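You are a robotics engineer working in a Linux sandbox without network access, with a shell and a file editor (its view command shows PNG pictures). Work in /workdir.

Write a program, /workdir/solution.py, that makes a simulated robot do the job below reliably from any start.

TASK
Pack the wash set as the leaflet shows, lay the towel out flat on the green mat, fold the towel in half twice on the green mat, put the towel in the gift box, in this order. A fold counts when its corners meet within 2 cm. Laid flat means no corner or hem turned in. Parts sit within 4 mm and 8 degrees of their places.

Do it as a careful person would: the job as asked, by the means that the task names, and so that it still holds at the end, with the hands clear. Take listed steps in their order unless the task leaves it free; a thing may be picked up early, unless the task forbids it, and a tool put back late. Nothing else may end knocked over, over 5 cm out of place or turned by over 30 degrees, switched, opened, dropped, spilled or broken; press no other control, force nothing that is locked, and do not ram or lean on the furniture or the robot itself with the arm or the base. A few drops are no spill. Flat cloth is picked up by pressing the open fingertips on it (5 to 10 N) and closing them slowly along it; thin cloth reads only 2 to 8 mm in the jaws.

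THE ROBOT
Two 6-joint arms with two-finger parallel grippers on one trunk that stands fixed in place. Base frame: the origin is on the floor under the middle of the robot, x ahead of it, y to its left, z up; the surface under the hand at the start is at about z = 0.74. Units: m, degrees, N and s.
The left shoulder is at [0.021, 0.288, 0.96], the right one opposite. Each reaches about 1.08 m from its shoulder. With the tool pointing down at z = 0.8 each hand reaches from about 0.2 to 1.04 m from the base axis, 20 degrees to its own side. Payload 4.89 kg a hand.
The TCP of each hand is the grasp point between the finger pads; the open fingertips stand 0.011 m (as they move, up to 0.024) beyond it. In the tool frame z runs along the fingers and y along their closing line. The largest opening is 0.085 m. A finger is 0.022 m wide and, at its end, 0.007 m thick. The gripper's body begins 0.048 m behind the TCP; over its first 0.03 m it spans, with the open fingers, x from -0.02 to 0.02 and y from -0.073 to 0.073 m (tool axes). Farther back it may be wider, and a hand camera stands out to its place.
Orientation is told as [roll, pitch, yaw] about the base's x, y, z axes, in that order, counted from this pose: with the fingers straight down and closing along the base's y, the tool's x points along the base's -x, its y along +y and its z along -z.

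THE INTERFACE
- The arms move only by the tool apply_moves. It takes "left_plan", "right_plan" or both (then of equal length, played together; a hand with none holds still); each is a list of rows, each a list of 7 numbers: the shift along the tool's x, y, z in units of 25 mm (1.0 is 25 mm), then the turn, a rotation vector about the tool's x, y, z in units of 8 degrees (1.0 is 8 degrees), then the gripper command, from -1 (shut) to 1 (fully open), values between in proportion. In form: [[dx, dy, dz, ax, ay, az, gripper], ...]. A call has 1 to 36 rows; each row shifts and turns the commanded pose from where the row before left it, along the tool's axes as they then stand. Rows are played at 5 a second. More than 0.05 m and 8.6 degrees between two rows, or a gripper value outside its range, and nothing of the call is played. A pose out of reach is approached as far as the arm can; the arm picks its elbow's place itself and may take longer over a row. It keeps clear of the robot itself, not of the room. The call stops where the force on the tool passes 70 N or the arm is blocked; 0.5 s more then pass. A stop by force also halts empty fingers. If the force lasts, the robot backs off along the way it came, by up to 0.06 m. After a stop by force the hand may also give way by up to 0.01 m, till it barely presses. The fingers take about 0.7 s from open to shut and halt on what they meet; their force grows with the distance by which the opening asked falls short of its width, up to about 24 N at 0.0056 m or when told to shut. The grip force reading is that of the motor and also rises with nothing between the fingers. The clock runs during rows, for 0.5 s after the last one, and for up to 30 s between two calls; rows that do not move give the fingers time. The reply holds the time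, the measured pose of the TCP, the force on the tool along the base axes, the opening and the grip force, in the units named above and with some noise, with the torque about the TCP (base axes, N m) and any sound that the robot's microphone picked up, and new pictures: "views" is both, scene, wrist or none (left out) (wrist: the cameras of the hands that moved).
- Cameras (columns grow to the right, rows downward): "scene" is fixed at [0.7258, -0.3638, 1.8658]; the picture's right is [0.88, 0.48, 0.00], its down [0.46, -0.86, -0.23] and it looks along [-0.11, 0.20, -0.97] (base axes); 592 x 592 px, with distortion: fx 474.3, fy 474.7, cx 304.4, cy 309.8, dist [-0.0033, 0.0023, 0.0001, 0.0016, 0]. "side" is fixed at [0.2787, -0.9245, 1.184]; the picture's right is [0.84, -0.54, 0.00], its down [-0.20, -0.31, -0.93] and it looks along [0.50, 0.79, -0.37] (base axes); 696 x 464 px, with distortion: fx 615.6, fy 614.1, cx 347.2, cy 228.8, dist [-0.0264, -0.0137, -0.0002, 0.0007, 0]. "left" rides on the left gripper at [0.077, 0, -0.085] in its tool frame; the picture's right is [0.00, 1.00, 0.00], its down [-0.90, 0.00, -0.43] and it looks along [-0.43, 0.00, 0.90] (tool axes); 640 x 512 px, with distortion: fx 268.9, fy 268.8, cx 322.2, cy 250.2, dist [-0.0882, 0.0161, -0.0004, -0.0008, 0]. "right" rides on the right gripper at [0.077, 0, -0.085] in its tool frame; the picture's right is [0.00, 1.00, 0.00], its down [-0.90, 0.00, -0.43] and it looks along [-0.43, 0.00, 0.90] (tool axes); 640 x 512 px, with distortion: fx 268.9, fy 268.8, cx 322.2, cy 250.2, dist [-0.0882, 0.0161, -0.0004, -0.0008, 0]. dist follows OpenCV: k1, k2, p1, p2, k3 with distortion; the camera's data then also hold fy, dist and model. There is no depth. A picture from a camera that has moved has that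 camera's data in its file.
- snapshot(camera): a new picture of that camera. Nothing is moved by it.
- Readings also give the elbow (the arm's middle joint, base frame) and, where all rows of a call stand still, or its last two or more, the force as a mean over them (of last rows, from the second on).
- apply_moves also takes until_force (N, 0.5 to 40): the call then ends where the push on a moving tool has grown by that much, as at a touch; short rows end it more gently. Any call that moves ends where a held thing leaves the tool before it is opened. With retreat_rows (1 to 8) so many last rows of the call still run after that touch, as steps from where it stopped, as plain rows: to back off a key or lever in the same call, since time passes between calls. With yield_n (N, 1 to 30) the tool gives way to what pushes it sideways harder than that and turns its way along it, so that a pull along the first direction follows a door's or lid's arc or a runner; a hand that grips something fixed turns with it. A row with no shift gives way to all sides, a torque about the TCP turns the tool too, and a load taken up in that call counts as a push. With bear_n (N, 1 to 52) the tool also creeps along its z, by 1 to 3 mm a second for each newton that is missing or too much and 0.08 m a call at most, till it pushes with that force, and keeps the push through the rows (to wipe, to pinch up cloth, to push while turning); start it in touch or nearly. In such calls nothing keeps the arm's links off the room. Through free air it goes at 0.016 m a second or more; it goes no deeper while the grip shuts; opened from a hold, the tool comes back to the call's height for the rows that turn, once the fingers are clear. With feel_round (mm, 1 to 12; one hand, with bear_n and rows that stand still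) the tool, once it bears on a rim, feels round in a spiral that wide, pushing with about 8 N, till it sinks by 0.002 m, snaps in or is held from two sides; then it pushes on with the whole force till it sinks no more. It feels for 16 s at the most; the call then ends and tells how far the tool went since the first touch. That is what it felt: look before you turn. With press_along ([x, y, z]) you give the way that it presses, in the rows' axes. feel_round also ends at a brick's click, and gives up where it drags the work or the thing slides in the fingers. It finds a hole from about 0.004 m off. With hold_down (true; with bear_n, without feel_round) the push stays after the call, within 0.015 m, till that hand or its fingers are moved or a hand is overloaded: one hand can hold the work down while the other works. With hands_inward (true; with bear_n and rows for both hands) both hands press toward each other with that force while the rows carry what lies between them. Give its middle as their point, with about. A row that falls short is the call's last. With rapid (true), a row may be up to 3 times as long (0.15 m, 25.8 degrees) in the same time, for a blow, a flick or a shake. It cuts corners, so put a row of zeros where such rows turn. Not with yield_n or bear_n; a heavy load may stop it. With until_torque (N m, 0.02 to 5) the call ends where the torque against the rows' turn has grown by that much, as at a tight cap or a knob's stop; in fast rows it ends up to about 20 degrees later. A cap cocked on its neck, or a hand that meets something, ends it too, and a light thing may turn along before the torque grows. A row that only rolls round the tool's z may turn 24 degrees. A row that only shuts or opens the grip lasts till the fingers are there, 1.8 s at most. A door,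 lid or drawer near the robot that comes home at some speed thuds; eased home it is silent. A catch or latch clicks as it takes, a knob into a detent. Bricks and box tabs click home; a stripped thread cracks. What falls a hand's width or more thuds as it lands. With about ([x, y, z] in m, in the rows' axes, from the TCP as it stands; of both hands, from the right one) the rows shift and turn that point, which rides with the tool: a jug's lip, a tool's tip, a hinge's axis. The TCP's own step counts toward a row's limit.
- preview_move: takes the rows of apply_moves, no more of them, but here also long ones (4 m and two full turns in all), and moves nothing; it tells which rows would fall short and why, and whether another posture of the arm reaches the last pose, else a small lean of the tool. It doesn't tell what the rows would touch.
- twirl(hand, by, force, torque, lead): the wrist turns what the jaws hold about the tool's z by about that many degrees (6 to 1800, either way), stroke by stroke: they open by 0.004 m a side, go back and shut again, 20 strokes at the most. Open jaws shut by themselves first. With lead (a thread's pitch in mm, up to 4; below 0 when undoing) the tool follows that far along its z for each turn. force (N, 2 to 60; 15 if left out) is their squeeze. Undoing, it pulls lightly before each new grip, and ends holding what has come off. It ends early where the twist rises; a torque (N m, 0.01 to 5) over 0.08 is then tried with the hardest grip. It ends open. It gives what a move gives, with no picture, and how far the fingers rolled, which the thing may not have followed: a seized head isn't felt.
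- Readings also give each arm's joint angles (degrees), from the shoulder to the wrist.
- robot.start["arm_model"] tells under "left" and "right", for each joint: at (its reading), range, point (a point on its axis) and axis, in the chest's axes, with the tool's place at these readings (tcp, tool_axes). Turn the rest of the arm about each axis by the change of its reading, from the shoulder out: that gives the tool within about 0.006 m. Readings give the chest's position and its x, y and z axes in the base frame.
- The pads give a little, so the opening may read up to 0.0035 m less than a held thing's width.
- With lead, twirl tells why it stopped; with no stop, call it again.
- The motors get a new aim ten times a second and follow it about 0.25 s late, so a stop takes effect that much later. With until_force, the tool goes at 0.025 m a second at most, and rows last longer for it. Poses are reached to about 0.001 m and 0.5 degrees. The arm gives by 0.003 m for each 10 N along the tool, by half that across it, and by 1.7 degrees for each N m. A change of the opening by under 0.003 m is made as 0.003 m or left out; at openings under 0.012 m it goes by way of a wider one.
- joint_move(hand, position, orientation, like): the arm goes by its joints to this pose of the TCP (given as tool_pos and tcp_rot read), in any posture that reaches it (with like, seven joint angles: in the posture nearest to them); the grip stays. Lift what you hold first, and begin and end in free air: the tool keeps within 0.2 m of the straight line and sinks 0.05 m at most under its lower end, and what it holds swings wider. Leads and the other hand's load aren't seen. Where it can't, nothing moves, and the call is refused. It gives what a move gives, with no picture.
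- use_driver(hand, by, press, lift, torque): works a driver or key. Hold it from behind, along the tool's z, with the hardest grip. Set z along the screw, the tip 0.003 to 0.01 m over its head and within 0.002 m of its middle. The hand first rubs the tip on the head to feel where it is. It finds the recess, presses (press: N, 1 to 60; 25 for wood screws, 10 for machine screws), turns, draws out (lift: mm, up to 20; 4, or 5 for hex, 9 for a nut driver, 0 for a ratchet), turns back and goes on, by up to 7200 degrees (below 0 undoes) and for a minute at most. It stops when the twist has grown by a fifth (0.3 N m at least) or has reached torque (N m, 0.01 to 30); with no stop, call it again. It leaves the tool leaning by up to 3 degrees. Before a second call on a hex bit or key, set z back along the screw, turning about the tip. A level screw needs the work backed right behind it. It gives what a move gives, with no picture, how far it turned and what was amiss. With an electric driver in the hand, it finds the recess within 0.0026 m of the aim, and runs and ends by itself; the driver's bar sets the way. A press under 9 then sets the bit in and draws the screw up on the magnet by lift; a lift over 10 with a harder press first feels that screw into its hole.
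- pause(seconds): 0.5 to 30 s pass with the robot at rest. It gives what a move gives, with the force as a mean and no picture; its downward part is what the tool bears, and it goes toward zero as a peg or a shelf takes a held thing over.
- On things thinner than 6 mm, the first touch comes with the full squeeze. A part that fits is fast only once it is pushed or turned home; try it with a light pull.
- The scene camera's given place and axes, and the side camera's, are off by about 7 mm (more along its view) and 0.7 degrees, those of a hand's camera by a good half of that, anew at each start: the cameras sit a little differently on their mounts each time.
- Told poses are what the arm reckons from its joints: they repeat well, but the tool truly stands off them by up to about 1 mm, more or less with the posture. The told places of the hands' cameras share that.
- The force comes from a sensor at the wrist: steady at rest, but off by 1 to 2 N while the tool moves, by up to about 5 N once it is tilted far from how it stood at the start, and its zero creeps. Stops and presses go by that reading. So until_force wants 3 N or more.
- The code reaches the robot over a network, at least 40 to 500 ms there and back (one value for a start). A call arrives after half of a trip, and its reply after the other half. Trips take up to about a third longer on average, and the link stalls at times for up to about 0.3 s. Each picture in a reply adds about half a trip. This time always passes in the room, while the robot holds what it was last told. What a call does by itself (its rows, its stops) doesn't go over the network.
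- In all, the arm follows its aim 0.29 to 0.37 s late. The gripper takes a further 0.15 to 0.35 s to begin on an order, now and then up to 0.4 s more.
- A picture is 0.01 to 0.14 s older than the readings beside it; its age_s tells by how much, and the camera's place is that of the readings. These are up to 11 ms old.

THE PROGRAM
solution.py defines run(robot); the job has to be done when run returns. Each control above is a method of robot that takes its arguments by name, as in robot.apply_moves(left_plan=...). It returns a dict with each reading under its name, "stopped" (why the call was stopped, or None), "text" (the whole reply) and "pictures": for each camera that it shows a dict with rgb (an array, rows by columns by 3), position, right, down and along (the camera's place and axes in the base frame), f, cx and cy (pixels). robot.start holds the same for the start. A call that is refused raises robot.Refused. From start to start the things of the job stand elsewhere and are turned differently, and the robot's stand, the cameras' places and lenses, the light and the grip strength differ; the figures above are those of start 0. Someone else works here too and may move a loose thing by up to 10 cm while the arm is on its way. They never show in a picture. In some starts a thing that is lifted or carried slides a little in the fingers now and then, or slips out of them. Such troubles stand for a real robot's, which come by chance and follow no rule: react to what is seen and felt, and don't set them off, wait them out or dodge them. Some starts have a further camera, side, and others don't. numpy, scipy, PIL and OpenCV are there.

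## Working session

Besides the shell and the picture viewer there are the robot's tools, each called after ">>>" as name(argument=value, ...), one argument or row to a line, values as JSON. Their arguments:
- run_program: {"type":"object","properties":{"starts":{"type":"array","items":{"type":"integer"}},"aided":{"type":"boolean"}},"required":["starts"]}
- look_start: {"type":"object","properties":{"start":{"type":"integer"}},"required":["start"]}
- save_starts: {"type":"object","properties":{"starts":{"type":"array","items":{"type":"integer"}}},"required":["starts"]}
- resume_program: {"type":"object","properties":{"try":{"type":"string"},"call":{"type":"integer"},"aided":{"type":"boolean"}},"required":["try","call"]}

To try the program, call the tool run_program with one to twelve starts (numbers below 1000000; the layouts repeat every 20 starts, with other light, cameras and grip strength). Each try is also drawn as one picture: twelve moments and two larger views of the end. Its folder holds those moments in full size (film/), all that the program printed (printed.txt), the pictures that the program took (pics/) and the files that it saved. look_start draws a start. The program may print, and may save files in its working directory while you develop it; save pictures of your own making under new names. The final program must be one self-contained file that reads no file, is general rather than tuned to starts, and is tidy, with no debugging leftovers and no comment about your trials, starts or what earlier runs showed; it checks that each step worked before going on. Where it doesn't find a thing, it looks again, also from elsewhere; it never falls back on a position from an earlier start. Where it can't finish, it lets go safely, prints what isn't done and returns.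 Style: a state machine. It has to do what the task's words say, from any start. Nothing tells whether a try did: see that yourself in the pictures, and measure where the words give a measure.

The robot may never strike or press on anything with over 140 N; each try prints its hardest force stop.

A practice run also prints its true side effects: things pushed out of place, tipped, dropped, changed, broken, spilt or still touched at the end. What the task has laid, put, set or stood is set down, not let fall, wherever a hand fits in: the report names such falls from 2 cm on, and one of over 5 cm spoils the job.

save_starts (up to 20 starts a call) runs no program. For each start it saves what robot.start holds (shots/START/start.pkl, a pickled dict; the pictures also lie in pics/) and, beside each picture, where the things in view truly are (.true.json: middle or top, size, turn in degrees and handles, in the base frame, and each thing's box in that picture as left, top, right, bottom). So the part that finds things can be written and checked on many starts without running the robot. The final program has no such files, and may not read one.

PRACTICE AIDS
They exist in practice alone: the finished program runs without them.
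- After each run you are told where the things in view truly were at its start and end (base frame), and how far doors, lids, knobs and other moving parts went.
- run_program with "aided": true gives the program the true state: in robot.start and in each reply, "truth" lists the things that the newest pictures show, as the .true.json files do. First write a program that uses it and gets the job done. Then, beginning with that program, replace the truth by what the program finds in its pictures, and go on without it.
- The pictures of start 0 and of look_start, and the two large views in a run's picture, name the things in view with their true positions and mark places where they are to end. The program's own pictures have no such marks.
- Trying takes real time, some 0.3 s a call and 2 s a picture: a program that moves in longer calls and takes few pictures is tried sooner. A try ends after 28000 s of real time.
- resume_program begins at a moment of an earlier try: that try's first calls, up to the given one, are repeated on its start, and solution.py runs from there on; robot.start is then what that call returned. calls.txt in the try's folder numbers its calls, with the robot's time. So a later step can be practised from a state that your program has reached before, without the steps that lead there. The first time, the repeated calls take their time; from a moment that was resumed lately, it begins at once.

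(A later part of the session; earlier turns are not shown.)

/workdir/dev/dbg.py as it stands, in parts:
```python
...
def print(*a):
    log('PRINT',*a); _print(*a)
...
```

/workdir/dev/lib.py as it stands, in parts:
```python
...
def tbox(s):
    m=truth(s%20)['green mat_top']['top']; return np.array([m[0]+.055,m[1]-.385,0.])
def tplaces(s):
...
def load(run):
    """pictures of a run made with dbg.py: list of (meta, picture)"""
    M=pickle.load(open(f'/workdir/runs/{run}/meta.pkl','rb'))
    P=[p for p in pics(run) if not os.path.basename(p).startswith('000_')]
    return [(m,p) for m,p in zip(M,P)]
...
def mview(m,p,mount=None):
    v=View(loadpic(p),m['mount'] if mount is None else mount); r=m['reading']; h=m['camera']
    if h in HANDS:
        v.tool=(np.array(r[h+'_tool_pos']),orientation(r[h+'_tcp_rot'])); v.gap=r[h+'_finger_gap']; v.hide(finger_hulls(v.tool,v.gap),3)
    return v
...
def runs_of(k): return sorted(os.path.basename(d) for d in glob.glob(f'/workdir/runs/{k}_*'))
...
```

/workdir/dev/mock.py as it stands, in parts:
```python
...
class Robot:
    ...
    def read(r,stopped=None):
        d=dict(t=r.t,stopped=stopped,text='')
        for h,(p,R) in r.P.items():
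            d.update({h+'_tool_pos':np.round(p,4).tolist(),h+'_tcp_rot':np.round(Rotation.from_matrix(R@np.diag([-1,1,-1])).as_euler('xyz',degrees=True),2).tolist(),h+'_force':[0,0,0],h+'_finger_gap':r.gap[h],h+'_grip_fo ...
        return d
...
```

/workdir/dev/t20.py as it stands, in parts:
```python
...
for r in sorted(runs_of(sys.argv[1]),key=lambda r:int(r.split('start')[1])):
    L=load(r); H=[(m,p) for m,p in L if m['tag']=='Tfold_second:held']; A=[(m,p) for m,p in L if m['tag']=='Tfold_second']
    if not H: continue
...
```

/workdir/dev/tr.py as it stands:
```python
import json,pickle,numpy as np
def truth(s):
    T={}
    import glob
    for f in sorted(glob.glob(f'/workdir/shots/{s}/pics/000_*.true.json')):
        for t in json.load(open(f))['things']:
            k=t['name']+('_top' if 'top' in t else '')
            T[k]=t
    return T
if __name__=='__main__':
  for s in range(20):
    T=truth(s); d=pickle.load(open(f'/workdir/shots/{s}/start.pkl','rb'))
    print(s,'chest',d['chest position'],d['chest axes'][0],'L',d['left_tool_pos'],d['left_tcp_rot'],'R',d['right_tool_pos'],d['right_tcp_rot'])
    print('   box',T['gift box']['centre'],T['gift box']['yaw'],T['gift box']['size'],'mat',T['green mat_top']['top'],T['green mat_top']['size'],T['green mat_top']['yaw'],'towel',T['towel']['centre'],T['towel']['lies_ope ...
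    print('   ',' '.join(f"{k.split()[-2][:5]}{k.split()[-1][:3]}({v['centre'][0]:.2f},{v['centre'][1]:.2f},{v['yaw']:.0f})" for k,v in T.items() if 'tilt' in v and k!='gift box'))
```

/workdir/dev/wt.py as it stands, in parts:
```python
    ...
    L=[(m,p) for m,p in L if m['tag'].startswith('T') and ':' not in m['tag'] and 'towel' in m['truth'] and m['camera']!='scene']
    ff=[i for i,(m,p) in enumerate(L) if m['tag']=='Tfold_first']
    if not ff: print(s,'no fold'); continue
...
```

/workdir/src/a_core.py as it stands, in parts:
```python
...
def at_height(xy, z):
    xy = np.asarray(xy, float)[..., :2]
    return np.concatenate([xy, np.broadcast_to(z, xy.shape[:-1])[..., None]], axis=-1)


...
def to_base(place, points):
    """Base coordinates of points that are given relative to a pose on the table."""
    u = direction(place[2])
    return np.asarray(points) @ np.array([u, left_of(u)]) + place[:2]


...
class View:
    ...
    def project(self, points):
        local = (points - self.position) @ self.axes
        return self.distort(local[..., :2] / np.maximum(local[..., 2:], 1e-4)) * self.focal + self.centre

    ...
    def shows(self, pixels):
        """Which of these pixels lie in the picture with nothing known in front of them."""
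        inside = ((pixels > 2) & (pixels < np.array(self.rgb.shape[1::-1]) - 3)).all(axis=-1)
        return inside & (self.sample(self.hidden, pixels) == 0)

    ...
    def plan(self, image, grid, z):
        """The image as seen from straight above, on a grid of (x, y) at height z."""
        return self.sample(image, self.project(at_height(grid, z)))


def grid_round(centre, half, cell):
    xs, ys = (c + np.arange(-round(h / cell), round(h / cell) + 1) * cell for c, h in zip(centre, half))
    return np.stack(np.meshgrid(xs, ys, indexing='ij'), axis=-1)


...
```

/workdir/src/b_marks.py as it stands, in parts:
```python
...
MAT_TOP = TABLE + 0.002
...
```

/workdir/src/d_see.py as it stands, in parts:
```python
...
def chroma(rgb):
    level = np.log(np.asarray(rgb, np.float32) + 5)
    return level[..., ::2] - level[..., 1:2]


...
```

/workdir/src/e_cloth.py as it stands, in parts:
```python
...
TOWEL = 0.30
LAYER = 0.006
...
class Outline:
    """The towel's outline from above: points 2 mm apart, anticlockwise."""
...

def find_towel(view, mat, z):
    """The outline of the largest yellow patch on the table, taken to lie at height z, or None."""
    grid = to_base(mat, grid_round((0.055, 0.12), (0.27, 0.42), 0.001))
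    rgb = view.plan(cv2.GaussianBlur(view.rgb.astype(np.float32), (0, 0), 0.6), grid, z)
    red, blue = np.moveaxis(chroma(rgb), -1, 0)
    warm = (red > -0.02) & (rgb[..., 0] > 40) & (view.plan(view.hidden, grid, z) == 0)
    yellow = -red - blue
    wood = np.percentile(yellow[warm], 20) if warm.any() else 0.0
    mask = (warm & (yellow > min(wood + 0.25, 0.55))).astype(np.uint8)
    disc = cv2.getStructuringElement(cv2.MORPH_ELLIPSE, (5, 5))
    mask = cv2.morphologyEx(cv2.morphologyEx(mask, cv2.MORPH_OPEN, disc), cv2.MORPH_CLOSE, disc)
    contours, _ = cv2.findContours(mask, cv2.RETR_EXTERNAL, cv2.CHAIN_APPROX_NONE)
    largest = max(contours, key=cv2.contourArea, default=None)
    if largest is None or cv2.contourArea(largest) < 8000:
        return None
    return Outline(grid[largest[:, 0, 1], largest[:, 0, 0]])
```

```bash
cd /workdir; cat src/c_items.py src/d_see.py; cat dev/p2.py
```

```text
# ---------------------------------------------------------------- the wash set

@dataclass
class Item:
    """A part of the wash set, standing on its foot with its long side along x."""
    pieces: tuple     # convex pieces, each a stack of rings (height, half length, half thickness)
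    squareness: int   # exponent of the rings' superellipse: 2 is round
    bands: tuple      # (from height, to height, colour) on its sides
    lid: str          # colour seen from above
    grips: tuple      # (jaws' angle to the long side or None for any, width, fingertips' height)

    @property
    def height(self):
        return self.pieces[-1][-1][0]

    @property
    def rings(self):
        return np.array([ring for piece in self.pieces for ring in piece])

    @property
    def is_round(self):
        return self.grips[0][0] is None

    def ring(self, z, half_x, half_y, count=40):
        u = np.array([direction(360 * i / count) for i in range(count)])
        u /= (abs(u) ** self.squareness).sum(axis=1, keepdims=True) ** (1 / self.squareness)
        return at_height(u * (half_x, half_y), z)


def bottle(colour):
    body = ((0, 0.015, 0.015), (0.002, 0.016, 0.016), (0.069, 0.016, 0.016), (0.075, 0.013, 0.013))
    cap = ((0.078, 0.0108, 0.0108), (0.092, 0.0108, 0.0108))
    bands = ((0.006, 0.018, colour), (0.026, 0.056, 'white'), (0.067, 0.075, colour), (0.08, 0.09, 'white'))
    return Item((body, cap), 2, bands, 'white', ((None, 0.032, 0.046), (None, 0.0216, 0.079)))


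ITEMS = {
    'shampoo': bottle('green'),
    'mug': Item((((0, 0.0238, 0.0238), (0.003, 0.025, 0.025), (0.09, 0.029, 0.029)),), 2,
                ((0.01, 0.088, 'pink'),), 'pink', ((None, 0.058, 0.066),)),
    'shower gel': bottle('orange'),
    'toothpaste': Item((((0, 0.0122, 0.0122), (0.025, 0.0125, 0.0125), (0.06, 0.0145, 0.0086),
                         (0.106, 0.018, 0.0008)),), 2, ((0.004, 0.05, 'blue'), (0.062, 0.1, 'white')), None,
                       ((90, 0.009, 0.082), (0, 0.036, 0.082))),
    'toothbrush': Item((((0, 0.0097, 0.008), (0.113, 0.0097, 0.008), (0.115, 0.009, 0.0073)),), 6,
                       ((0.004, 0.08, 'teal'), (0.09, 0.113, 'white')), 'white',
                       ((90, 0.016, 0.085), (0, 0.02, 0.085))),
    'floss': Item((((0, 0.0183, 0.0084), (0.058, 0.0183, 0.0084)),), 100, ((0.02, 0.056, 'purple'),), 'purple',
                  ((0, 0.037, 0.036), (90, 0.017, 0.04))),
    'soap': Item((((0, 0.0253, 0.0115), (0.066, 0.0253, 0.0115)),), 100, ((0.018, 0.064, 'yellow'),), 'yellow',
                 ((0, 0.051, 0.044), (90, 0.023, 0.046))),
}
LEAFLET_STEPS = (('shampoo', 'mug'), ('shower gel', 'toothpaste', 'toothbrush'), ('floss', 'soap'))
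JAW_PLAY = 0.011
CAMERA_POINTS = np.array([(x, y, -0.098) for x in (-0.04, 0.04, 0.07, 0.1) for y in (-0.03, 0, 0.03)])


def upright(place, foot=TABLE):
    return at_height(place, foot), turn(UP, place[2])


def place_of(pose):
    return np.array([*pose[0][:2], heading(pose[1][:, 0])])


def body_of(item, pose):
    return [pose[0] + np.vstack([item.ring(*ring) for ring in piece]) @ pose[1].T for piece in item.pieces]


def seat(box, name):
    """The item's pose in its pocket; long sides run along the box."""
    return upright([*to_base(box, POCKETS[name][0]), box[2] - 90], BOX_FLOOR)


def clearance(points, others):
    """The least room that these points have, on their way straight down, from standing items."""
    room = 0.02
    for name, pose in others.items():
        item = ITEMS[name]
        rings = item.rings
        heights = points[:, 2] - pose[0][2]
        half = np.stack([np.interp(heights, rings[:, 0], np.maximum.accumulate(rings[::-1, k])[::-1])
                         for k in (1, 2)], axis=1)
        radius = half.min(axis=1) * (item.squareness == 2)
        outside = abs(to_local(place_of(pose), points)) - half + radius[:, None]
        beside = np.linalg.norm(np.maximum(outside, 0), axis=1) + np.minimum(outside.max(axis=1), 0) - radius
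        room = min(room, np.maximum(beside, heights - item.height).min())
    return room


@dataclass
class Grasp:
    """How an item is taken and put: the hand's tilt and its yaw at both ends."""
    width: float
    height: float
    tilt: float
    pick_yaw: float = 0.0
    put_yaw: float = 0.0

    def hand_pose(self, foot, yaw):
        R = tool(yaw, self.tilt)
        pads = foot + UP * (self.height + 0.01)
        return tcp_for(pads + 0.01 * R[:, 2], R, self.width), R

    def cost(self, foot, yaw, others, lift):
        p, R = self.hand_pose(foot, yaw)
        if abs(yaw) > 140 or not within_reach('right', p + lift * UP, R):
            return math.inf
        points = np.vstack([finger_points(self.width + JAW_PLAY), CAMERA_POINTS]) + UP * tip_reach(self.width)
        room = clearance(p + points @ R.T, others)
        return 1000 * max(0.005 - room, 0) + 100 * max(0.012 - room, 0) + abs(yaw) / 200


def plan_grasp(name, pose, goal, standing, packed):
    """The grip that leaves most room to the neighbours, both on the table and in the box."""
    yaw_now, yaw_goal = place_of(pose)[2], place_of(goal)[2]
    best = (math.inf, None)
    for rank, (angle, width, height) in enumerate(ITEMS[name].grips):
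        if angle is None:
            pairs = [(range(-120, 121, 10), range(-90, 91, 10))]
        else:
            flips = (0,) if name == 'toothbrush' else (0, 180)
            pairs = [([yaw], [wrap(yaw + wrap(yaw_goal - yaw_now, 180) + flip) for flip in flips])
                     for yaw in (wrap(yaw_now + angle + 90), wrap(yaw_now + angle - 90))]
        for tilt in range(0, 31, 5):
            grasp = Grasp(width, height, tilt)
            for pick_yaws, put_yaws in pairs:
                pick = min((grasp.cost(pose[0], yaw, standing, 0.13), yaw) for yaw in pick_yaws)
                put = min((grasp.cost(goal[0], yaw, packed, 0.065), yaw) for yaw in put_yaws)
                cost = pick[0] + put[0] + rank + tilt / 5
                if cost < best[0]:
                    best = (cost, Grasp(width, height, tilt, pick[1], put[1]))
    return best[1]


# ---------------------------------------------------------------- seeing the wash set

def outline_of(item, pose, view):
    """Points (in the item's axes) on its silhouette and top rim, with their normals in the picture."""
    p, R = pose
    covered = np.zeros_like(view.hidden)
    top = item.ring(*item.rings[-1])
    eye = (view.position - p) @ R
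    facing = (np.cross(np.roll(top, -1, axis=0) - top, UP) * (eye - top)).sum(axis=1) > 0
    points, normals = [], []
    for piece in item.pieces[::-1]:
        cloud = np.vstack([item.ring(*ring) for ring in piece])
        hull = cloud[cv2.convexHull(view.project(p + cloud @ R.T).astype(np.float32), returnPoints=False)[:, 0]]
        edges = list(zip(hull, np.roll(hull, -1, axis=0)))
        if not points and item.lid in ('white', 'yellow', 'purple') and eye[2] > item.height:
            edges += list(zip(top[facing], np.roll(top, -1, axis=0)[facing]))
        a, b = np.array(edges).transpose(1, 0, 2)
        span = view.project(p + b @ R.T) - view.project(p + a @ R.T)
        length = np.linalg.norm(span, axis=1) + 1e-9
        ends = np.cumsum(length)
        run = np.arange(0.5, ends[-1], max(1.0, ends[-1] / 130))
        k = np.searchsorted(ends, run)
        along = b[k] + (a[k] - b[k]) * ((ends[k] - run) / length[k])[:, None]
        pixels = view.project(p + along @ R.T)[None]
        free = (view.shows(pixels) & (view.sample(covered, pixels) == 0))[0]
        points.append(along[free])
        normals.append((span[k] / length[k, None])[free][:, ::-1] * (1, -1))
        covered |= view.silhouette([p + cloud @ R.T], 1)
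    return np.vstack(points), np.vstack(normals)


def climb(score, spread, rounds=9, count=300):
    """Maximises a function of many candidates at once by the cross-entropy method."""
    rng = np.random.default_rng(0)
    mean, cov = np.zeros(len(spread)), np.diag(np.square(spread))
    for _ in range(rounds):
        tried = rng.multivariate_normal(mean, cov, count, check_valid='ignore')
        best = tried[np.argsort(-score(tried))[:count // 10]]
        mean, cov = best.mean(axis=0), 1.8 * np.cov(best.T)
    return mean


def fit_item(item, sightings, spread, pivot=0.0, stiffness=0.002):
    """Fits the item's outline to the pictures' edges.

    Each sighting is a view and the item's supposed pose in it. `spread` tells how far the item may
    be shifted (mm) and turned (degrees, about a point `pivot` up its axis) in its own axes.
    Returns the pose relative to the supposed one, and the mean strength of the edges found.
    """
    spread = np.array(spread, float)
    images = [cv2.GaussianBlur(view.rgb.astype(np.float32), (0, 0), 0.7) for view, _ in sightings]

    def poses(x):
        R = Rotation.from_rotvec(x[:, 3:], degrees=True).as_matrix()
        return x[:, :3] / 1000 + pivot * (UP - R[:, :, 2]), R

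    def strength(x, gap):
        shift, spin = poses(x)
        found = []
        for (view, (p, R)), image, (points, normals) in zip(sightings, images, outlines):
            if len(points):
                pixels = view.project(p + (shift[:, None] + points @ spin.transpose(0, 2, 1)) @ R.T)
                outer, inner = (view.sample(image, pixels + normals * side) for side in (gap, -gap))
                contrast = np.linalg.norm(outer - inner, axis=-1) / (np.linalg.norm(outer + inner, axis=-1) + 60)
                found.append(contrast / (contrast + 0.1))
        return np.hstack(found).mean(axis=1) if found else np.zeros(len(x))

    x = np.zeros(6)
    for share, gap in ((1.0, 2.0), (0.3, 1.0)):
        (shift,), (spin,) = poses(x[None])
        outlines = [outline_of(item, compose(pose, (shift, spin)), view) for view, pose in sightings]
        x = x + climb(lambda dx: strength(x + dx, gap)
                      - stiffness * np.square((x + dx) / (spread + 1e-6)).sum(axis=1), spread * share)
    (shift,), (spin,) = poses(x[None])
    return (shift, spin), strength(x[None], 1.0)[0]


# Middle and spread of each colour as log(red/green), log(blue/green), counted from the insert's.
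COLOURS = {
    'pink': ((0.44, 0.14), (0.1, 0.11)), 'green': ((-0.6, -0.55), (0.3, 0.22)),
    'orange': ((0.6, -0.9), (0.17, 0.35)), 'blue': ((-0.2, 0.6), (0.22, 0.25)),
    'purple': ((0.12, 0.56), (0.08, 0.16)), 'teal': ((-0.8, 0.04), (0.25, 0.07)),
    'yellow': ((0.05, -0.48), (0.05, 0.09)), 'white': ((-0.03, 0.05), (0.07, 0.11)),
}


def chroma(rgb):
    level = np.log(np.asarray(rgb, np.float32) + 5)
    return level[..., ::2] - level[..., 1:2]


def likeness(view, colour, white):
    middle, spread = COLOURS[colour]
    rgb = cv2.GaussianBlur(view.rgb, (0, 0), 0.8)
    overexposed = rgb.max(axis=-1, keepdims=True) > 235
    off = (chroma(rgb) - white - middle) / spread / np.where(overexposed, 1.8, 1.0)
    return np.exp(-0.5 * np.square(off).sum(axis=-1) ** 2 / 4).astype(np.float32)


def skin(item):
    """Points on the item's surface, their normals, and which of them are white."""
    rings = item.rings
    rows = []
    for low, high, colour in item.bands:
        for z in np.linspace(low, high, max(2, round((high - low) / 0.012))):
            half = [np.interp(z, rings[:, 0], rings[:, k]) for k in (1, 2)]
            for point in item.ring(z, *half, count=12):
                slope = np.sign(point[:2]) * abs(point[:2] / half) ** (min(item.squareness, 6) - 1) / half
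                rows.append((point * (0.92, 0.92, 1), at_height(unit(slope), 0.0), colour == 'white'))
    if item.lid:
        rows += [(point, UP, item.lid == 'white') for point in item.ring(*rings[-1] * (1, 0.7, 0.7), count=6)]
    return [np.array(column) for column in zip(*rows)]


class Finder:
    """Looks for an item by its colours in a set of views."""

    def __init__(self, item, views, white):
        self.item, self.views = item, views
        self.skin = skin(item)
        self.maps = [np.dstack([likeness(view, colour, white) for colour in (item.bands[0][2], 'white')])
                     for view in views]

    def match(self, feet, R):
        """How well the item, turned by R, would fit the colours with its foot at each place."""
        points, normals, is_white = self.skin
        normals = normals @ R.T
        points = feet[:, None] + points @ R.T
        sums = np.zeros((2, 3, len(feet)))
        for view, maps in zip(self.views, self.maps):
            rays = view.position - points
            facing = (rays * normals).sum(axis=-1) / np.linalg.norm(rays, axis=-1)
            on, beside = view.project(points), view.project(points + 0.006 * normals)
            front, flank = np.maximum(facing, 0) * view.shows(on), (abs(facing) < 0.3) * view.shows(beside)
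            own = view.sample(maps, on)
            for k, (weight, value) in enumerate(((front * ~is_white, own[..., 0]), (front * is_white, own[..., 1]),
                                                 (flank * ~is_white, view.sample(maps, beside)[..., 0]))):
                sums[:, k] += (weight * value).sum(axis=1), weight.sum(axis=1)
        tinted, white, spill = sums[0] / (sums[1] + 0.3)
        return (tinted - 0.7 * spill) * (0.4 + 0.6 * white if is_white.any() else 1.0)

    def refine(self, pose, reach):
        """Fits a pose that rests on the table to the edges; returns it with its merit (up to 1)."""
        level = np.round(abs(pose[1][2]))
        swing = 0 if self.item.is_round and level[2] else 2 * reach
        change, edges = fit_item(self.item, [(view, pose) for view in self.views],
                                 [*(reach * (1 - level)), *(swing * level)], self.item.height / 2)
        pose = compose(pose, change)
        return pose, edges * max(self.match(pose[0][None], pose[1])[0], 0) ** 0.5

    def guesses(self, spots, attitudes):
        """Score, foot and rotation for each attitude, with the item's middle over each spot."""
        for R, middle in attitudes:
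            feet = at_height(spots, TABLE + middle) - R[:, 2] * self.item.height / 2
            yield self.match(feet, R), feet, R

    def search(self, spots, attitudes):
        """The best pose over one of the spots; an attitude is a rotation and the middle's height."""
        spots = spots.reshape(-1, 2)
        likely = np.max([guess[0] for guess in self.guesses(spots, attitudes[::3])], axis=0)
        options = []
        for _ in range(5):
            peak = spots[likely.argmax()]
            likely[np.linalg.norm(spots - peak, axis=-1) < 0.04] = -1
            near = grid_round(peak, (0.012, 0.012), 0.002).reshape(-1, 2)
            found = [(scores.max(), feet[scores.argmax()], R) for scores, feet, R in self.guesses(near, attitudes)]
            options += sorted(found, key=lambda option: -option[0])[:2]
        top = max(option[0] for option in options)
        fits = [self.refine(option[1:], 5.0) for option in options if option[0] >= top - 0.6 * abs(top)]
        return self.refine(max(fits, key=lambda fit: fit[1])[0], 2.0)

    def standing(self, spots):
        yaws = (0,) if self.item.is_round else range(0, 180, 15)
        return self.search(spots, [(turn(UP, yaw), self.item.height / 2) for yaw in yaws])


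for _n in ('fit_mark','search_mark','plan_grasp'): spy(globals(),_n)
spy(Finder,'standing')
_rf=Finder.refine
def _rf2(s,pose,reach):
    r=_rf(s,pose,reach)
    if TAG[0].split()[0]!='survey': log('    refine',s.item.bands[0][2],(r[0][0]-pose[0])*1000,r[1])
    return r
Finder.refine=_rf2
_fi=fit_item
def fit_item(*a,**k):
    r=_fi(*a,**k)
    if TAG[0].startswith('carry'): log('    held',np.round(r[0][0]*1000,1),np.round(rotation_vector(r[0][1]),1),r[1])
    return r
Packer.after_packing=None
def run(robot):
    j=Packer(_Spy(robot)); state=j.find_box
    try:
        while state:
            TAG[0]=state.__name__+' '+str(j.name); log('STATE',TAG[0]); state=state()
    except Failed as e: print('failed',e)
    print(len(j.packed),j.tries)
```

```bash
cd /workdir; cp src/g_towel.py dev/g_towel_014.py; python3 - <<'E'
p='/workdir/src/e_cloth.py'; s=open(p).read()
s=s[:s.index('\n\ndef find_towel')]
s+='''
    def folds(self):
        """0, 1 or 2 for the shape of a flat, a halved or a quartered towel; None for any other."""
        sides = self.sides() / TOWEL
        if self.area < 0.9 * (sides[0] + sides[2]) * (sides[1] + sides[3]) / 4 * TOWEL ** 2:
            return None
        whole, half = sides > 0.943, (sides > 0.42) & (sides < 0.56)
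        if whole.all() and self.area > 0.94 * TOWEL ** 2:
            return 0
        if half[::2].all() and whole[1::2].all():
            return 1
        return 2 if half.all() else None

    def agrees(self, view, point, z):
        """Whether this view shows the cloth round a point where the outline has it."""
        grid = grid_round(point, (0.036, 0.036), 0.002)
        ring = self.points.astype(np.float32)
        depth = np.array([[cv2.pointPolygonTest(ring, tuple(xy), True) for xy in row] for row in grid])
        telling = (abs(depth) > 0.008) & view.shows(view.project(at_height(grid, z)))
        return (telling & ((depth > 0) != cloth_mask(view, grid, z))).sum() <= 0.1 * telling.sum()


def cloth_mask(view, grid, z):
    """Which points of a level grid are yellower than the table."""
    rgb = view.plan(cv2.GaussianBlur(view.rgb.astype(np.float32), (0, 0), 0.6), grid, z)
    red, blue = np.moveaxis(chroma(rgb), -1, 0)
    warm = (red > -0.02) & (rgb[..., 0] > 40) & (view.plan(view.hidden, grid, z) == 0)
    yellow = -red - blue
    wood = np.percentile(yellow[warm], 20) if warm.any() else 0.0
    return warm & (yellow > min(wood + 0.25, 0.55))


def find_towel(view, mat, z):
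    """The outline of the largest yellow patch on the table, taken to lie at height z, or None."""
    grid = to_base(mat, grid_round((0.055, 0.03), (0.27, 0.54), 0.001))
    mask = cloth_mask(view, grid, z).astype(np.uint8)
    disc = cv2.getStructuringElement(cv2.MORPH_ELLIPSE, (5, 5))
    mask = cv2.morphologyEx(cv2.morphologyEx(mask, cv2.MORPH_OPEN, disc), cv2.MORPH_CLOSE, disc)
    contours, _ = cv2.findContours(mask, cv2.RETR_EXTERNAL, cv2.CHAIN_APPROX_NONE)
    largest = max(contours, key=cv2.contourArea, default=None)
    if largest is None or cv2.contourArea(largest) < 8000:
        return None
    return Outline(grid[largest[:, 0, 1], largest[:, 0, 0]])


'''
open(p,'w').write(s)
E
cat > dev/t21.py <<'E'
from lib import *
# colour statistics of towel vs wood, and shape classes against the truth
for r in [r for k in sys.argv[1:] for r in runs_of(k)]:
    s=int(r.split('start')[1]); mat=np.array([*truth(s%20)['green mat_top']['top'][:2],0]); out=[]
    for m,p in load(r):
        t=m['tag']
        if t=='Tspread' and m['camera']=='left':
            v=mview(m,p); f=lambda c,h:chroma(v.plan(cv2.GaussianBlur(v.rgb.astype(np.float32),(0,0),.6),to_base(mat,grid_round(c,h,.002)),.745)).reshape(-1,2)
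            a,b=f((0,0),(.1,.1)),f((0,.27),(.15,.05)); out=['towel %.2f %.2f wood %.2f %.2f'%(*np.percentile(-a.sum(1),[1,50]),*np.percentile(-b.sum(1),[50,99.5]))]+out[1:]
        if t in('Tspread','Tfold_first','Tdraw_near','Tfold_second'):
            o=find_towel(mview(m,p),mat,MAT_TOP+LAYER*({'Tspread':1,'Tfold_second':4}.get(t,2)-.5)); out.append(f"{o.folds()}"+('' if t in('Tspread','Tfold_first') else str(np.round(o.sides()*1e3).astype(int).tolist()).replace(' ','')))
    print(r[1:3],s,*out)
E
python3 dev/t21.py 013 014
```

```text
13 0 towel 0.75 0.79 wood 0.21 0.27 0 0 0 0 1 1[150,298,148,300] 1[145,288,141,291] 2[143,144,144,144]
13 1 towel 0.80 0.86 wood 0.26 0.35 0 1 1[144,292,146,294] 2[141,150,145,143]
13 11 towel 0.77 0.81 wood 0.22 0.28 0 1 1[143,294,146,299] 2[129,151,142,146]
13 12 towel 0.74 0.78 wood 0.18 0.25 0 1 1[144,290,149,298] 2[139,152,145,135]
13 13 towel 0.75 0.80 wood 0.20 0.27 0 1 1[146,296,148,298] 2[141,153,142,138]
13 16 towel 0.76 0.79 wood 0.22 0.28 0 1 1[144,292,148,298] 2[143,145,142,144]
13 19 towel 0.70 0.74 wood 0.14 0.20 0 1 1[146,296,145,295] 2[142,147,148,146]
13 2 towel 0.75 0.80 wood 0.21 0.28 0 1 1[144,285,144,303] 2[141,144,142,144]
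13 5 towel 0.72 0.76 wood 0.18 0.25 0 1 1[145,298,147,298] 2[138,151,146,140]
13 6 towel 0.74 0.78 wood 0.18 0.25 0 1 1[146,294,147,293] 2[140,150,144,140]
14 10 towel 0.78 0.82 wood 0.20 0.27 0 1 1[144,292,149,297] 2[128,157,143,154]
14 14 towel 0.80 0.83 wood 0.26 0.32 0 1 1[147,293,147,301] 2[138,150,140,156]
14 15 towel 0.75 0.80 wood 0.21 0.28 0 1 1[151,298,150,303] 2[140,152,144,155]
14 17 towel 0.83 0.87 wood 0.28 0.35 0 0 1 1[154,300,147,296] 2[129,155,151,161]
14 18 towel 0.77 0.82 wood 0.23 0.30 0 1 1[143,293,153,296] 2[140,157,141,148]
14 20 towel 0.72 0.75 wood 0.19 0.25 0 1 1[147,294,150,298] 2[139,151,144,156]
14 22 towel 0.77 0.81 wood 0.19 0.26 0 1 1[148,296,149,306] 2[143,144,142,145]
14 3 towel 0.75 0.79 wood 0.21 0.27 0 1 1[140,296,147,299] 2[138,162,140,152]
14 4 towel 0.78 0.83 wood 0.23 0.30 0 0 1 1[145,303,147,297] 2[144,150,143,151]
14 7 towel 0.75 0.79 wood 0.23 0.30 0 1 1[148,290,149,300] 2[139,152,150,163]
14 8 towel 0.72 0.76 wood 0.20 0.26 0 0 1 1[148,297,155,302] 2[144,143,150,148]
14 9 towel 0.75 0.78 wood 0.18 0.24 0 1 1[145,292,148,300] 2[139,148,144,150]
```

```bash
cd /workdir; ls; ls src dev; wc -l src/*; cat src/a_core.py
```

```text
__pycache__
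dev
pics
runs
shots
solution.py
src
start0
v
dev:
base0.py
cam.py
dbg.py
e1.py
e2.py
e3.py
e4.py
e5.py
e6.py
g_towel_014.py
lib.py
meas.py
mk.py
mock.py
mont.py
p1.py
p2.py
seq.py
t1.py
t10.py
t11.py
t12.py
t13.py
t14.py
t15.py
t16.py
t17.py
t18.py
t19.py
t2.py
t20.py
t21.py
t3.py
t4.py
t5.py
t6.py
t7.py
t8.py
t9.py
tr.py
v1.py
v2.py
v3.py
v4.py
w1.py
ws.py
wt.py

src:
a_core.py
b_marks.py
c_items.py
d_see.py
e_cloth.py
f_pack.py
g_towel.py
  288 src/a_core.py
  131 src/b_marks.py
  135 src/c_items.py
  176 src/d_see.py
  106 src/e_cloth.py
  262 src/f_pack.py
  286 src/g_towel.py
 1384 total
"""Pack the wash set, lay the towel flat, fold it twice and put it in the gift box.

Lengths are in metres and angles in degrees, in the robot's base frame. A pose is a pair of a
position and a rotation matrix; a pose on the table is an array (x, y, yaw).
"""
import itertools
import math
from dataclasses import dataclass

import cv2
import numpy as np
from scipy.ndimage import gaussian_filter1d, map_coordinates, maximum_filter1d
from scipy.optimize import least_squares, minimize
from scipy.spatial.transform import Rotation

TABLE = 0.74
UP = np.array([0.0, 0.0, 1.0])
HANDS = ('left', 'right')
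SIDE = {'left': 1, 'right': -1}
OPEN = 0.085


class Failed(Exception):
    """A step of the job cannot be finished."""


# ---------------------------------------------------------------- geometry

def unit(v):
    return np.asarray(v, float) / np.linalg.norm(v)


def wrap(angle, period=360.0):
    return (angle + period / 2) % period - period / 2


def heading(v):
    return math.degrees(math.atan2(v[1], v[0]))


def direction(angle):
    return np.array([math.cos(math.radians(angle)), math.sin(math.radians(angle))])


def left_of(v):
    return np.array([-v[1], v[0]])


def at_height(xy, z):
    xy = np.asarray(xy, float)[..., :2]
    return np.concatenate([xy, np.broadcast_to(z, xy.shape[:-1])[..., None]], axis=-1)


def turn(axis, angle):
    return Rotation.from_rotvec(np.asarray(axis, float) * angle, degrees=True).as_matrix()


def rotation_vector(R):
    return Rotation.from_matrix(R).as_rotvec(degrees=True)


def compose(outer, inner):
    return outer[0] + outer[1] @ inner[0], outer[1] @ inner[1]


def inverse(pose):
    return -pose[0] @ pose[1], pose[1].T


def to_base(place, points):
    """Base coordinates of points that are given relative to a pose on the table."""
    u = direction(place[2])
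    return np.asarray(points) @ np.array([u, left_of(u)]) + place[:2]


def to_local(place, points):
    u = direction(place[2])
    return (np.asarray(points)[..., :2] - place[:2]) @ np.array([u, left_of(u)]).T


def orientation(rpy):
    return Rotation.from_euler('xyz', rpy, degrees=True).as_matrix() @ np.diag([-1.0, 1.0, -1.0])


def tool(yaw=0.0, tilt=0.0):
    """Fingers down; a positive tilt points them away from the camera's side."""
    return orientation([0.0, -tilt, yaw])


def tip_reach(width):
    """How far the fingertips stand beyond the TCP at this opening."""
    return math.sqrt(0.0575 ** 2 - (width / 2 - 0.0057) ** 2) - 0.033


def tcp_for(tip, R, width):
    return np.asarray(tip, float) - R[:, 2] * tip_reach(width)


def finger_points(width):
    """Points on the outside of both fingers and their linkage, from the tips, in tool axes."""
    w = width / 2
    profile = ((0.0, 0.011, w + 0.007), (0.014, 0.011, w + 0.008), (0.028, 0.011, w + 0.01),
               (0.037, 0.014, w + 0.017), (0.046, 0.02, w + 0.031), (0.06, 0.02, max(w + 0.031, 0.045)),
               (0.085, 0.02, max(w + 0.031, 0.064)))
    return np.array([(x, side * y, -back) for back, half, outer in profile for side in (-1, 1)
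                     for x in (-half, 0, half) for y in (outer, (outer + w) / 2, w + 1e-4)])


def finger_hulls(pose, width):
    points = finger_points(width)
    back = -points[:, 2]
    clouds = [points[(points[:, 1] * side > 0) & (back > near) & (back < far)]
              for side in (-1, 1) for near, far in ((-1, 0.03), (0.02, 0.04), (0.03, 0.07), (0.05, 1))]
    return [pose[0] + (cloud + UP * tip_reach(width)) @ pose[1].T for cloud in clouds + [points[back > 0.07]]]


def within_reach(hand, tcp, R, limit=0.803):
    """Whether upper arm and forearm span the way to this pose without being fully stretched."""
    side = SIDE[hand]
    wrist = np.asarray(tcp) - 0.242 * R[:, 2] - [0.06, 0.42 * side, 0.96]
    azimuth = heading(wrist) + side * math.degrees(math.asin(min(1.0, 0.134 / np.hypot(*wrist[:2]))))
    across = at_height(left_of(direction(azimuth)), 0.0)
    return np.linalg.norm(wrist - 0.1 * unit(np.cross(R[:, 2], across)) + side * 0.134 * across) < limit


# ---------------------------------------------------------------- cameras

class View:
    """A picture with its camera; `mount` corrects the told place (shift, turn; camera axes)."""

    def __init__(self, picture, mount=np.zeros(6)):
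        self.picture = picture
        self.rgb = picture['rgb']
        self.hidden = np.zeros(self.rgb.shape[:2], np.uint8)
        told = np.array([picture['right'], picture['down'], picture['along']], float).T
        self.position = np.array(picture['position']) + told @ mount[:3]
        self.axes = told @ Rotation.from_rotvec(mount[3:]).as_matrix()
        self.focal = np.array([picture['f'], picture.get('fy', picture['f'])])
        self.centre = np.array([picture['cx'], picture['cy']])
        self.dist = np.array(picture.get('dist', [0.0] * 5), float)

    def remounted(self, mount):
        view = View(self.picture, mount)
        view.hidden = self.hidden
        return view

    def silhouette(self, clouds, grow):
        """Where in the picture the convex hulls of these clouds of points are."""
        mask = np.zeros_like(self.hidden)
        for cloud in clouds:
            pixels = np.clip(self.project(cloud), -2000, 2000)
            cv2.fillConvexPoly(mask, cv2.convexHull(np.round(pixels).astype(np.int32)), 1)
        return cv2.dilate(mask, np.ones((2 * grow + 1,) * 2, np.uint8))

    def hide(self, clouds, grow):
        self.hidden = self.hidden | self.silhouette(clouds, grow)

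    def distort(self, xy):
        k1, k2, p1, p2, k3 = self.dist
        x, y = xy[..., 0], xy[..., 1]
        r2 = np.minimum(x * x + y * y, 4.0)
        gain = 1 + r2 * (k1 + r2 * (k2 + r2 * k3))
        return np.stack([x * gain + 2 * p1 * x * y + p2 * (r2 + 2 * x * x),
                         y * gain + 2 * p2 * x * y + p1 * (r2 + 2 * y * y)], axis=-1)

    def project(self, points):
        local = (points - self.position) @ self.axes
        return self.distort(local[..., :2] / np.maximum(local[..., 2:], 1e-4)) * self.focal + self.centre

    def on_plane(self, pixels, z):
        """Where the rays through these pixels meet the level plane at height z."""
        seen = (np.asarray(pixels, float) - self.centre) / self.focal
        xy = seen
        for _ in range(10):
            xy = xy + seen - self.distort(xy)
        rays = at_height(xy, 1.0) @ self.axes.T
        return self.position[:2] + rays[..., :2] * (z - self.position[2]) / rays[..., 2:]

    def shows(self, pixels):
        """Which of these pixels lie in the picture with nothing known in front of them."""
        inside = ((pixels > 2) & (pixels < np.array(self.rgb.shape[1::-1]) - 3)).all(axis=-1)
        return inside & (self.sample(self.hidden, pixels) == 0)

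    def sample(self, image, pixels):
        """The image's values at an array of pixels, zero outside the picture."""
        grid = pixels.astype(np.float32).reshape(-1, pixels.shape[-2], 2)
        values = cv2.remap(image, grid, None, cv2.INTER_LINEAR)
        return values.reshape(pixels.shape[:-1] + image.shape[2:])

    def plan(self, image, grid, z):
        """The image as seen from straight above, on a grid of (x, y) at height z."""
        return self.sample(image, self.project(at_height(grid, z)))


def grid_round(centre, half, cell):
    xs, ys = (c + np.arange(-round(h / cell), round(h / cell) + 1) * cell for c, h in zip(centre, half))
    return np.stack(np.meshgrid(xs, ys, indexing='ij'), axis=-1)


# ---------------------------------------------------------------- arms

def step(left=None, right=None, speed=0.2, rows=1):
    """One leg of a move. Each hand takes (position, rotation, opening); None keeps a value."""
    return {'left': left, 'right': right, 'speed': speed, 'rows': rows}


def grip_command(width):
    return float(np.clip(2 * width / OPEN - 1, -1, 1))


def steadied(asked, measured):
    """The best guess of the commanded pose; an arm that has arrived stands a little off it."""
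    shift, spin = measured[0] - asked[0], rotation_vector(asked[1].T @ measured[1])
    if np.linalg.norm(shift) > 0.0018 or np.linalg.norm(spin) > 0.8:
        return measured
    return asked[0] + 0.3 * shift, asked[1] @ turn(spin, 0.3)


class Arms:
    """Moves the hands through poses in the base frame and keeps the newest readings."""

    def __init__(self, robot):
        self.robot = robot
        self.reading = robot.start
        self.aim = {hand: self.pose(hand) for hand in HANDS}
        self.opening = {hand: OPEN for hand in HANDS}
        self.mount = {camera: np.zeros(6) for camera in (*HANDS, 'scene')}

    def pose(self, hand):
        return np.array(self.reading[hand + '_tool_pos']), orientation(self.reading[hand + '_tcp_rot'])

    def gap(self, hand):
        return self.reading[hand + '_finger_gap']

    def look(self, camera):
        view = View(self.robot.snapshot(camera=camera)['pictures'][camera], self.mount[camera])
        if camera in HANDS:
            view.hide(finger_hulls(self.pose(camera), self.gap(camera)), 3)
        return view

    def play(self, plans, **options):
        """Plays rows; True if they ran to their end."""
        for first in range(0, len(next(iter(plans.values()))), 36):
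            rows = {hand + '_plan': np.array(plan[first:first + 36]).tolist() for hand, plan in plans.items()}
            self.reading = self.robot.apply_moves(**rows, **options)
            if self.reading['stopped']:
                break
        self.aim.update({hand: self.pose(hand) for hand in plans})
        return not self.reading['stopped']

    def move(self, *steps, **options):
        hands = [hand for hand in HANDS if any(leg[hand] for leg in steps)]
        now = {hand: (*self.aim[hand], self.opening[hand]) for hand in hands}
        plans = {hand: [] for hand in hands}
        for leg in steps:
            goal = {hand: [old if new is None else new for old, new in zip(now[hand], leg[hand] or now[hand])]
                    for hand in hands}
            shift = {hand: np.asarray(goal[hand][0], float) - now[hand][0] for hand in hands}
            spin = {hand: rotation_vector(now[hand][1].T @ goal[hand][1]) for hand in hands}
            count = math.ceil(max([leg['rows']] + [np.linalg.norm(v) * 5 / leg['speed'] for v in shift.values()]
                                  + [np.linalg.norm(v) / 8.4 for v in spin.values()]))
            for hand in hands:
                widths = np.linspace(now[hand][2], goal[hand][2], count + 1)[1:]
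                for i, width in enumerate(widths):
                    R = now[hand][1] @ turn(spin[hand], i / count)
                    plans[hand].append([*(R.T @ shift[hand] / count / 0.025), *(spin[hand] / count / 8),
                                        grip_command(width)])
            now = goal
        finished = self.play(plans, **options)
        for hand in hands:
            p, R, self.opening[hand] = now[hand]
            self.aim[hand] = steadied((np.asarray(p, float), R), self.pose(hand))
        return finished

    def go(self, hand, *targets, speed=0.2, **options):
        return self.move(*[step(**{hand: target}, speed=speed) for target in targets], **options)

    def shift(self, hand, *shifts, **options):
        return self.go(hand, *[(p, None, None) for p in self.aim[hand][0] + np.cumsum(shifts, axis=0)], **options)

    def rise(self, hand, z, speed=0.15):
        if self.aim[hand][0][2] < z:
            self.go(hand, (at_height(self.aim[hand][0], z), None, None), speed=speed)

    def grip(self, hand, width):
        return self.move(step(**{hand: (None, None, width)}), step(**{hand: (None, None, width)}, rows=2))
```

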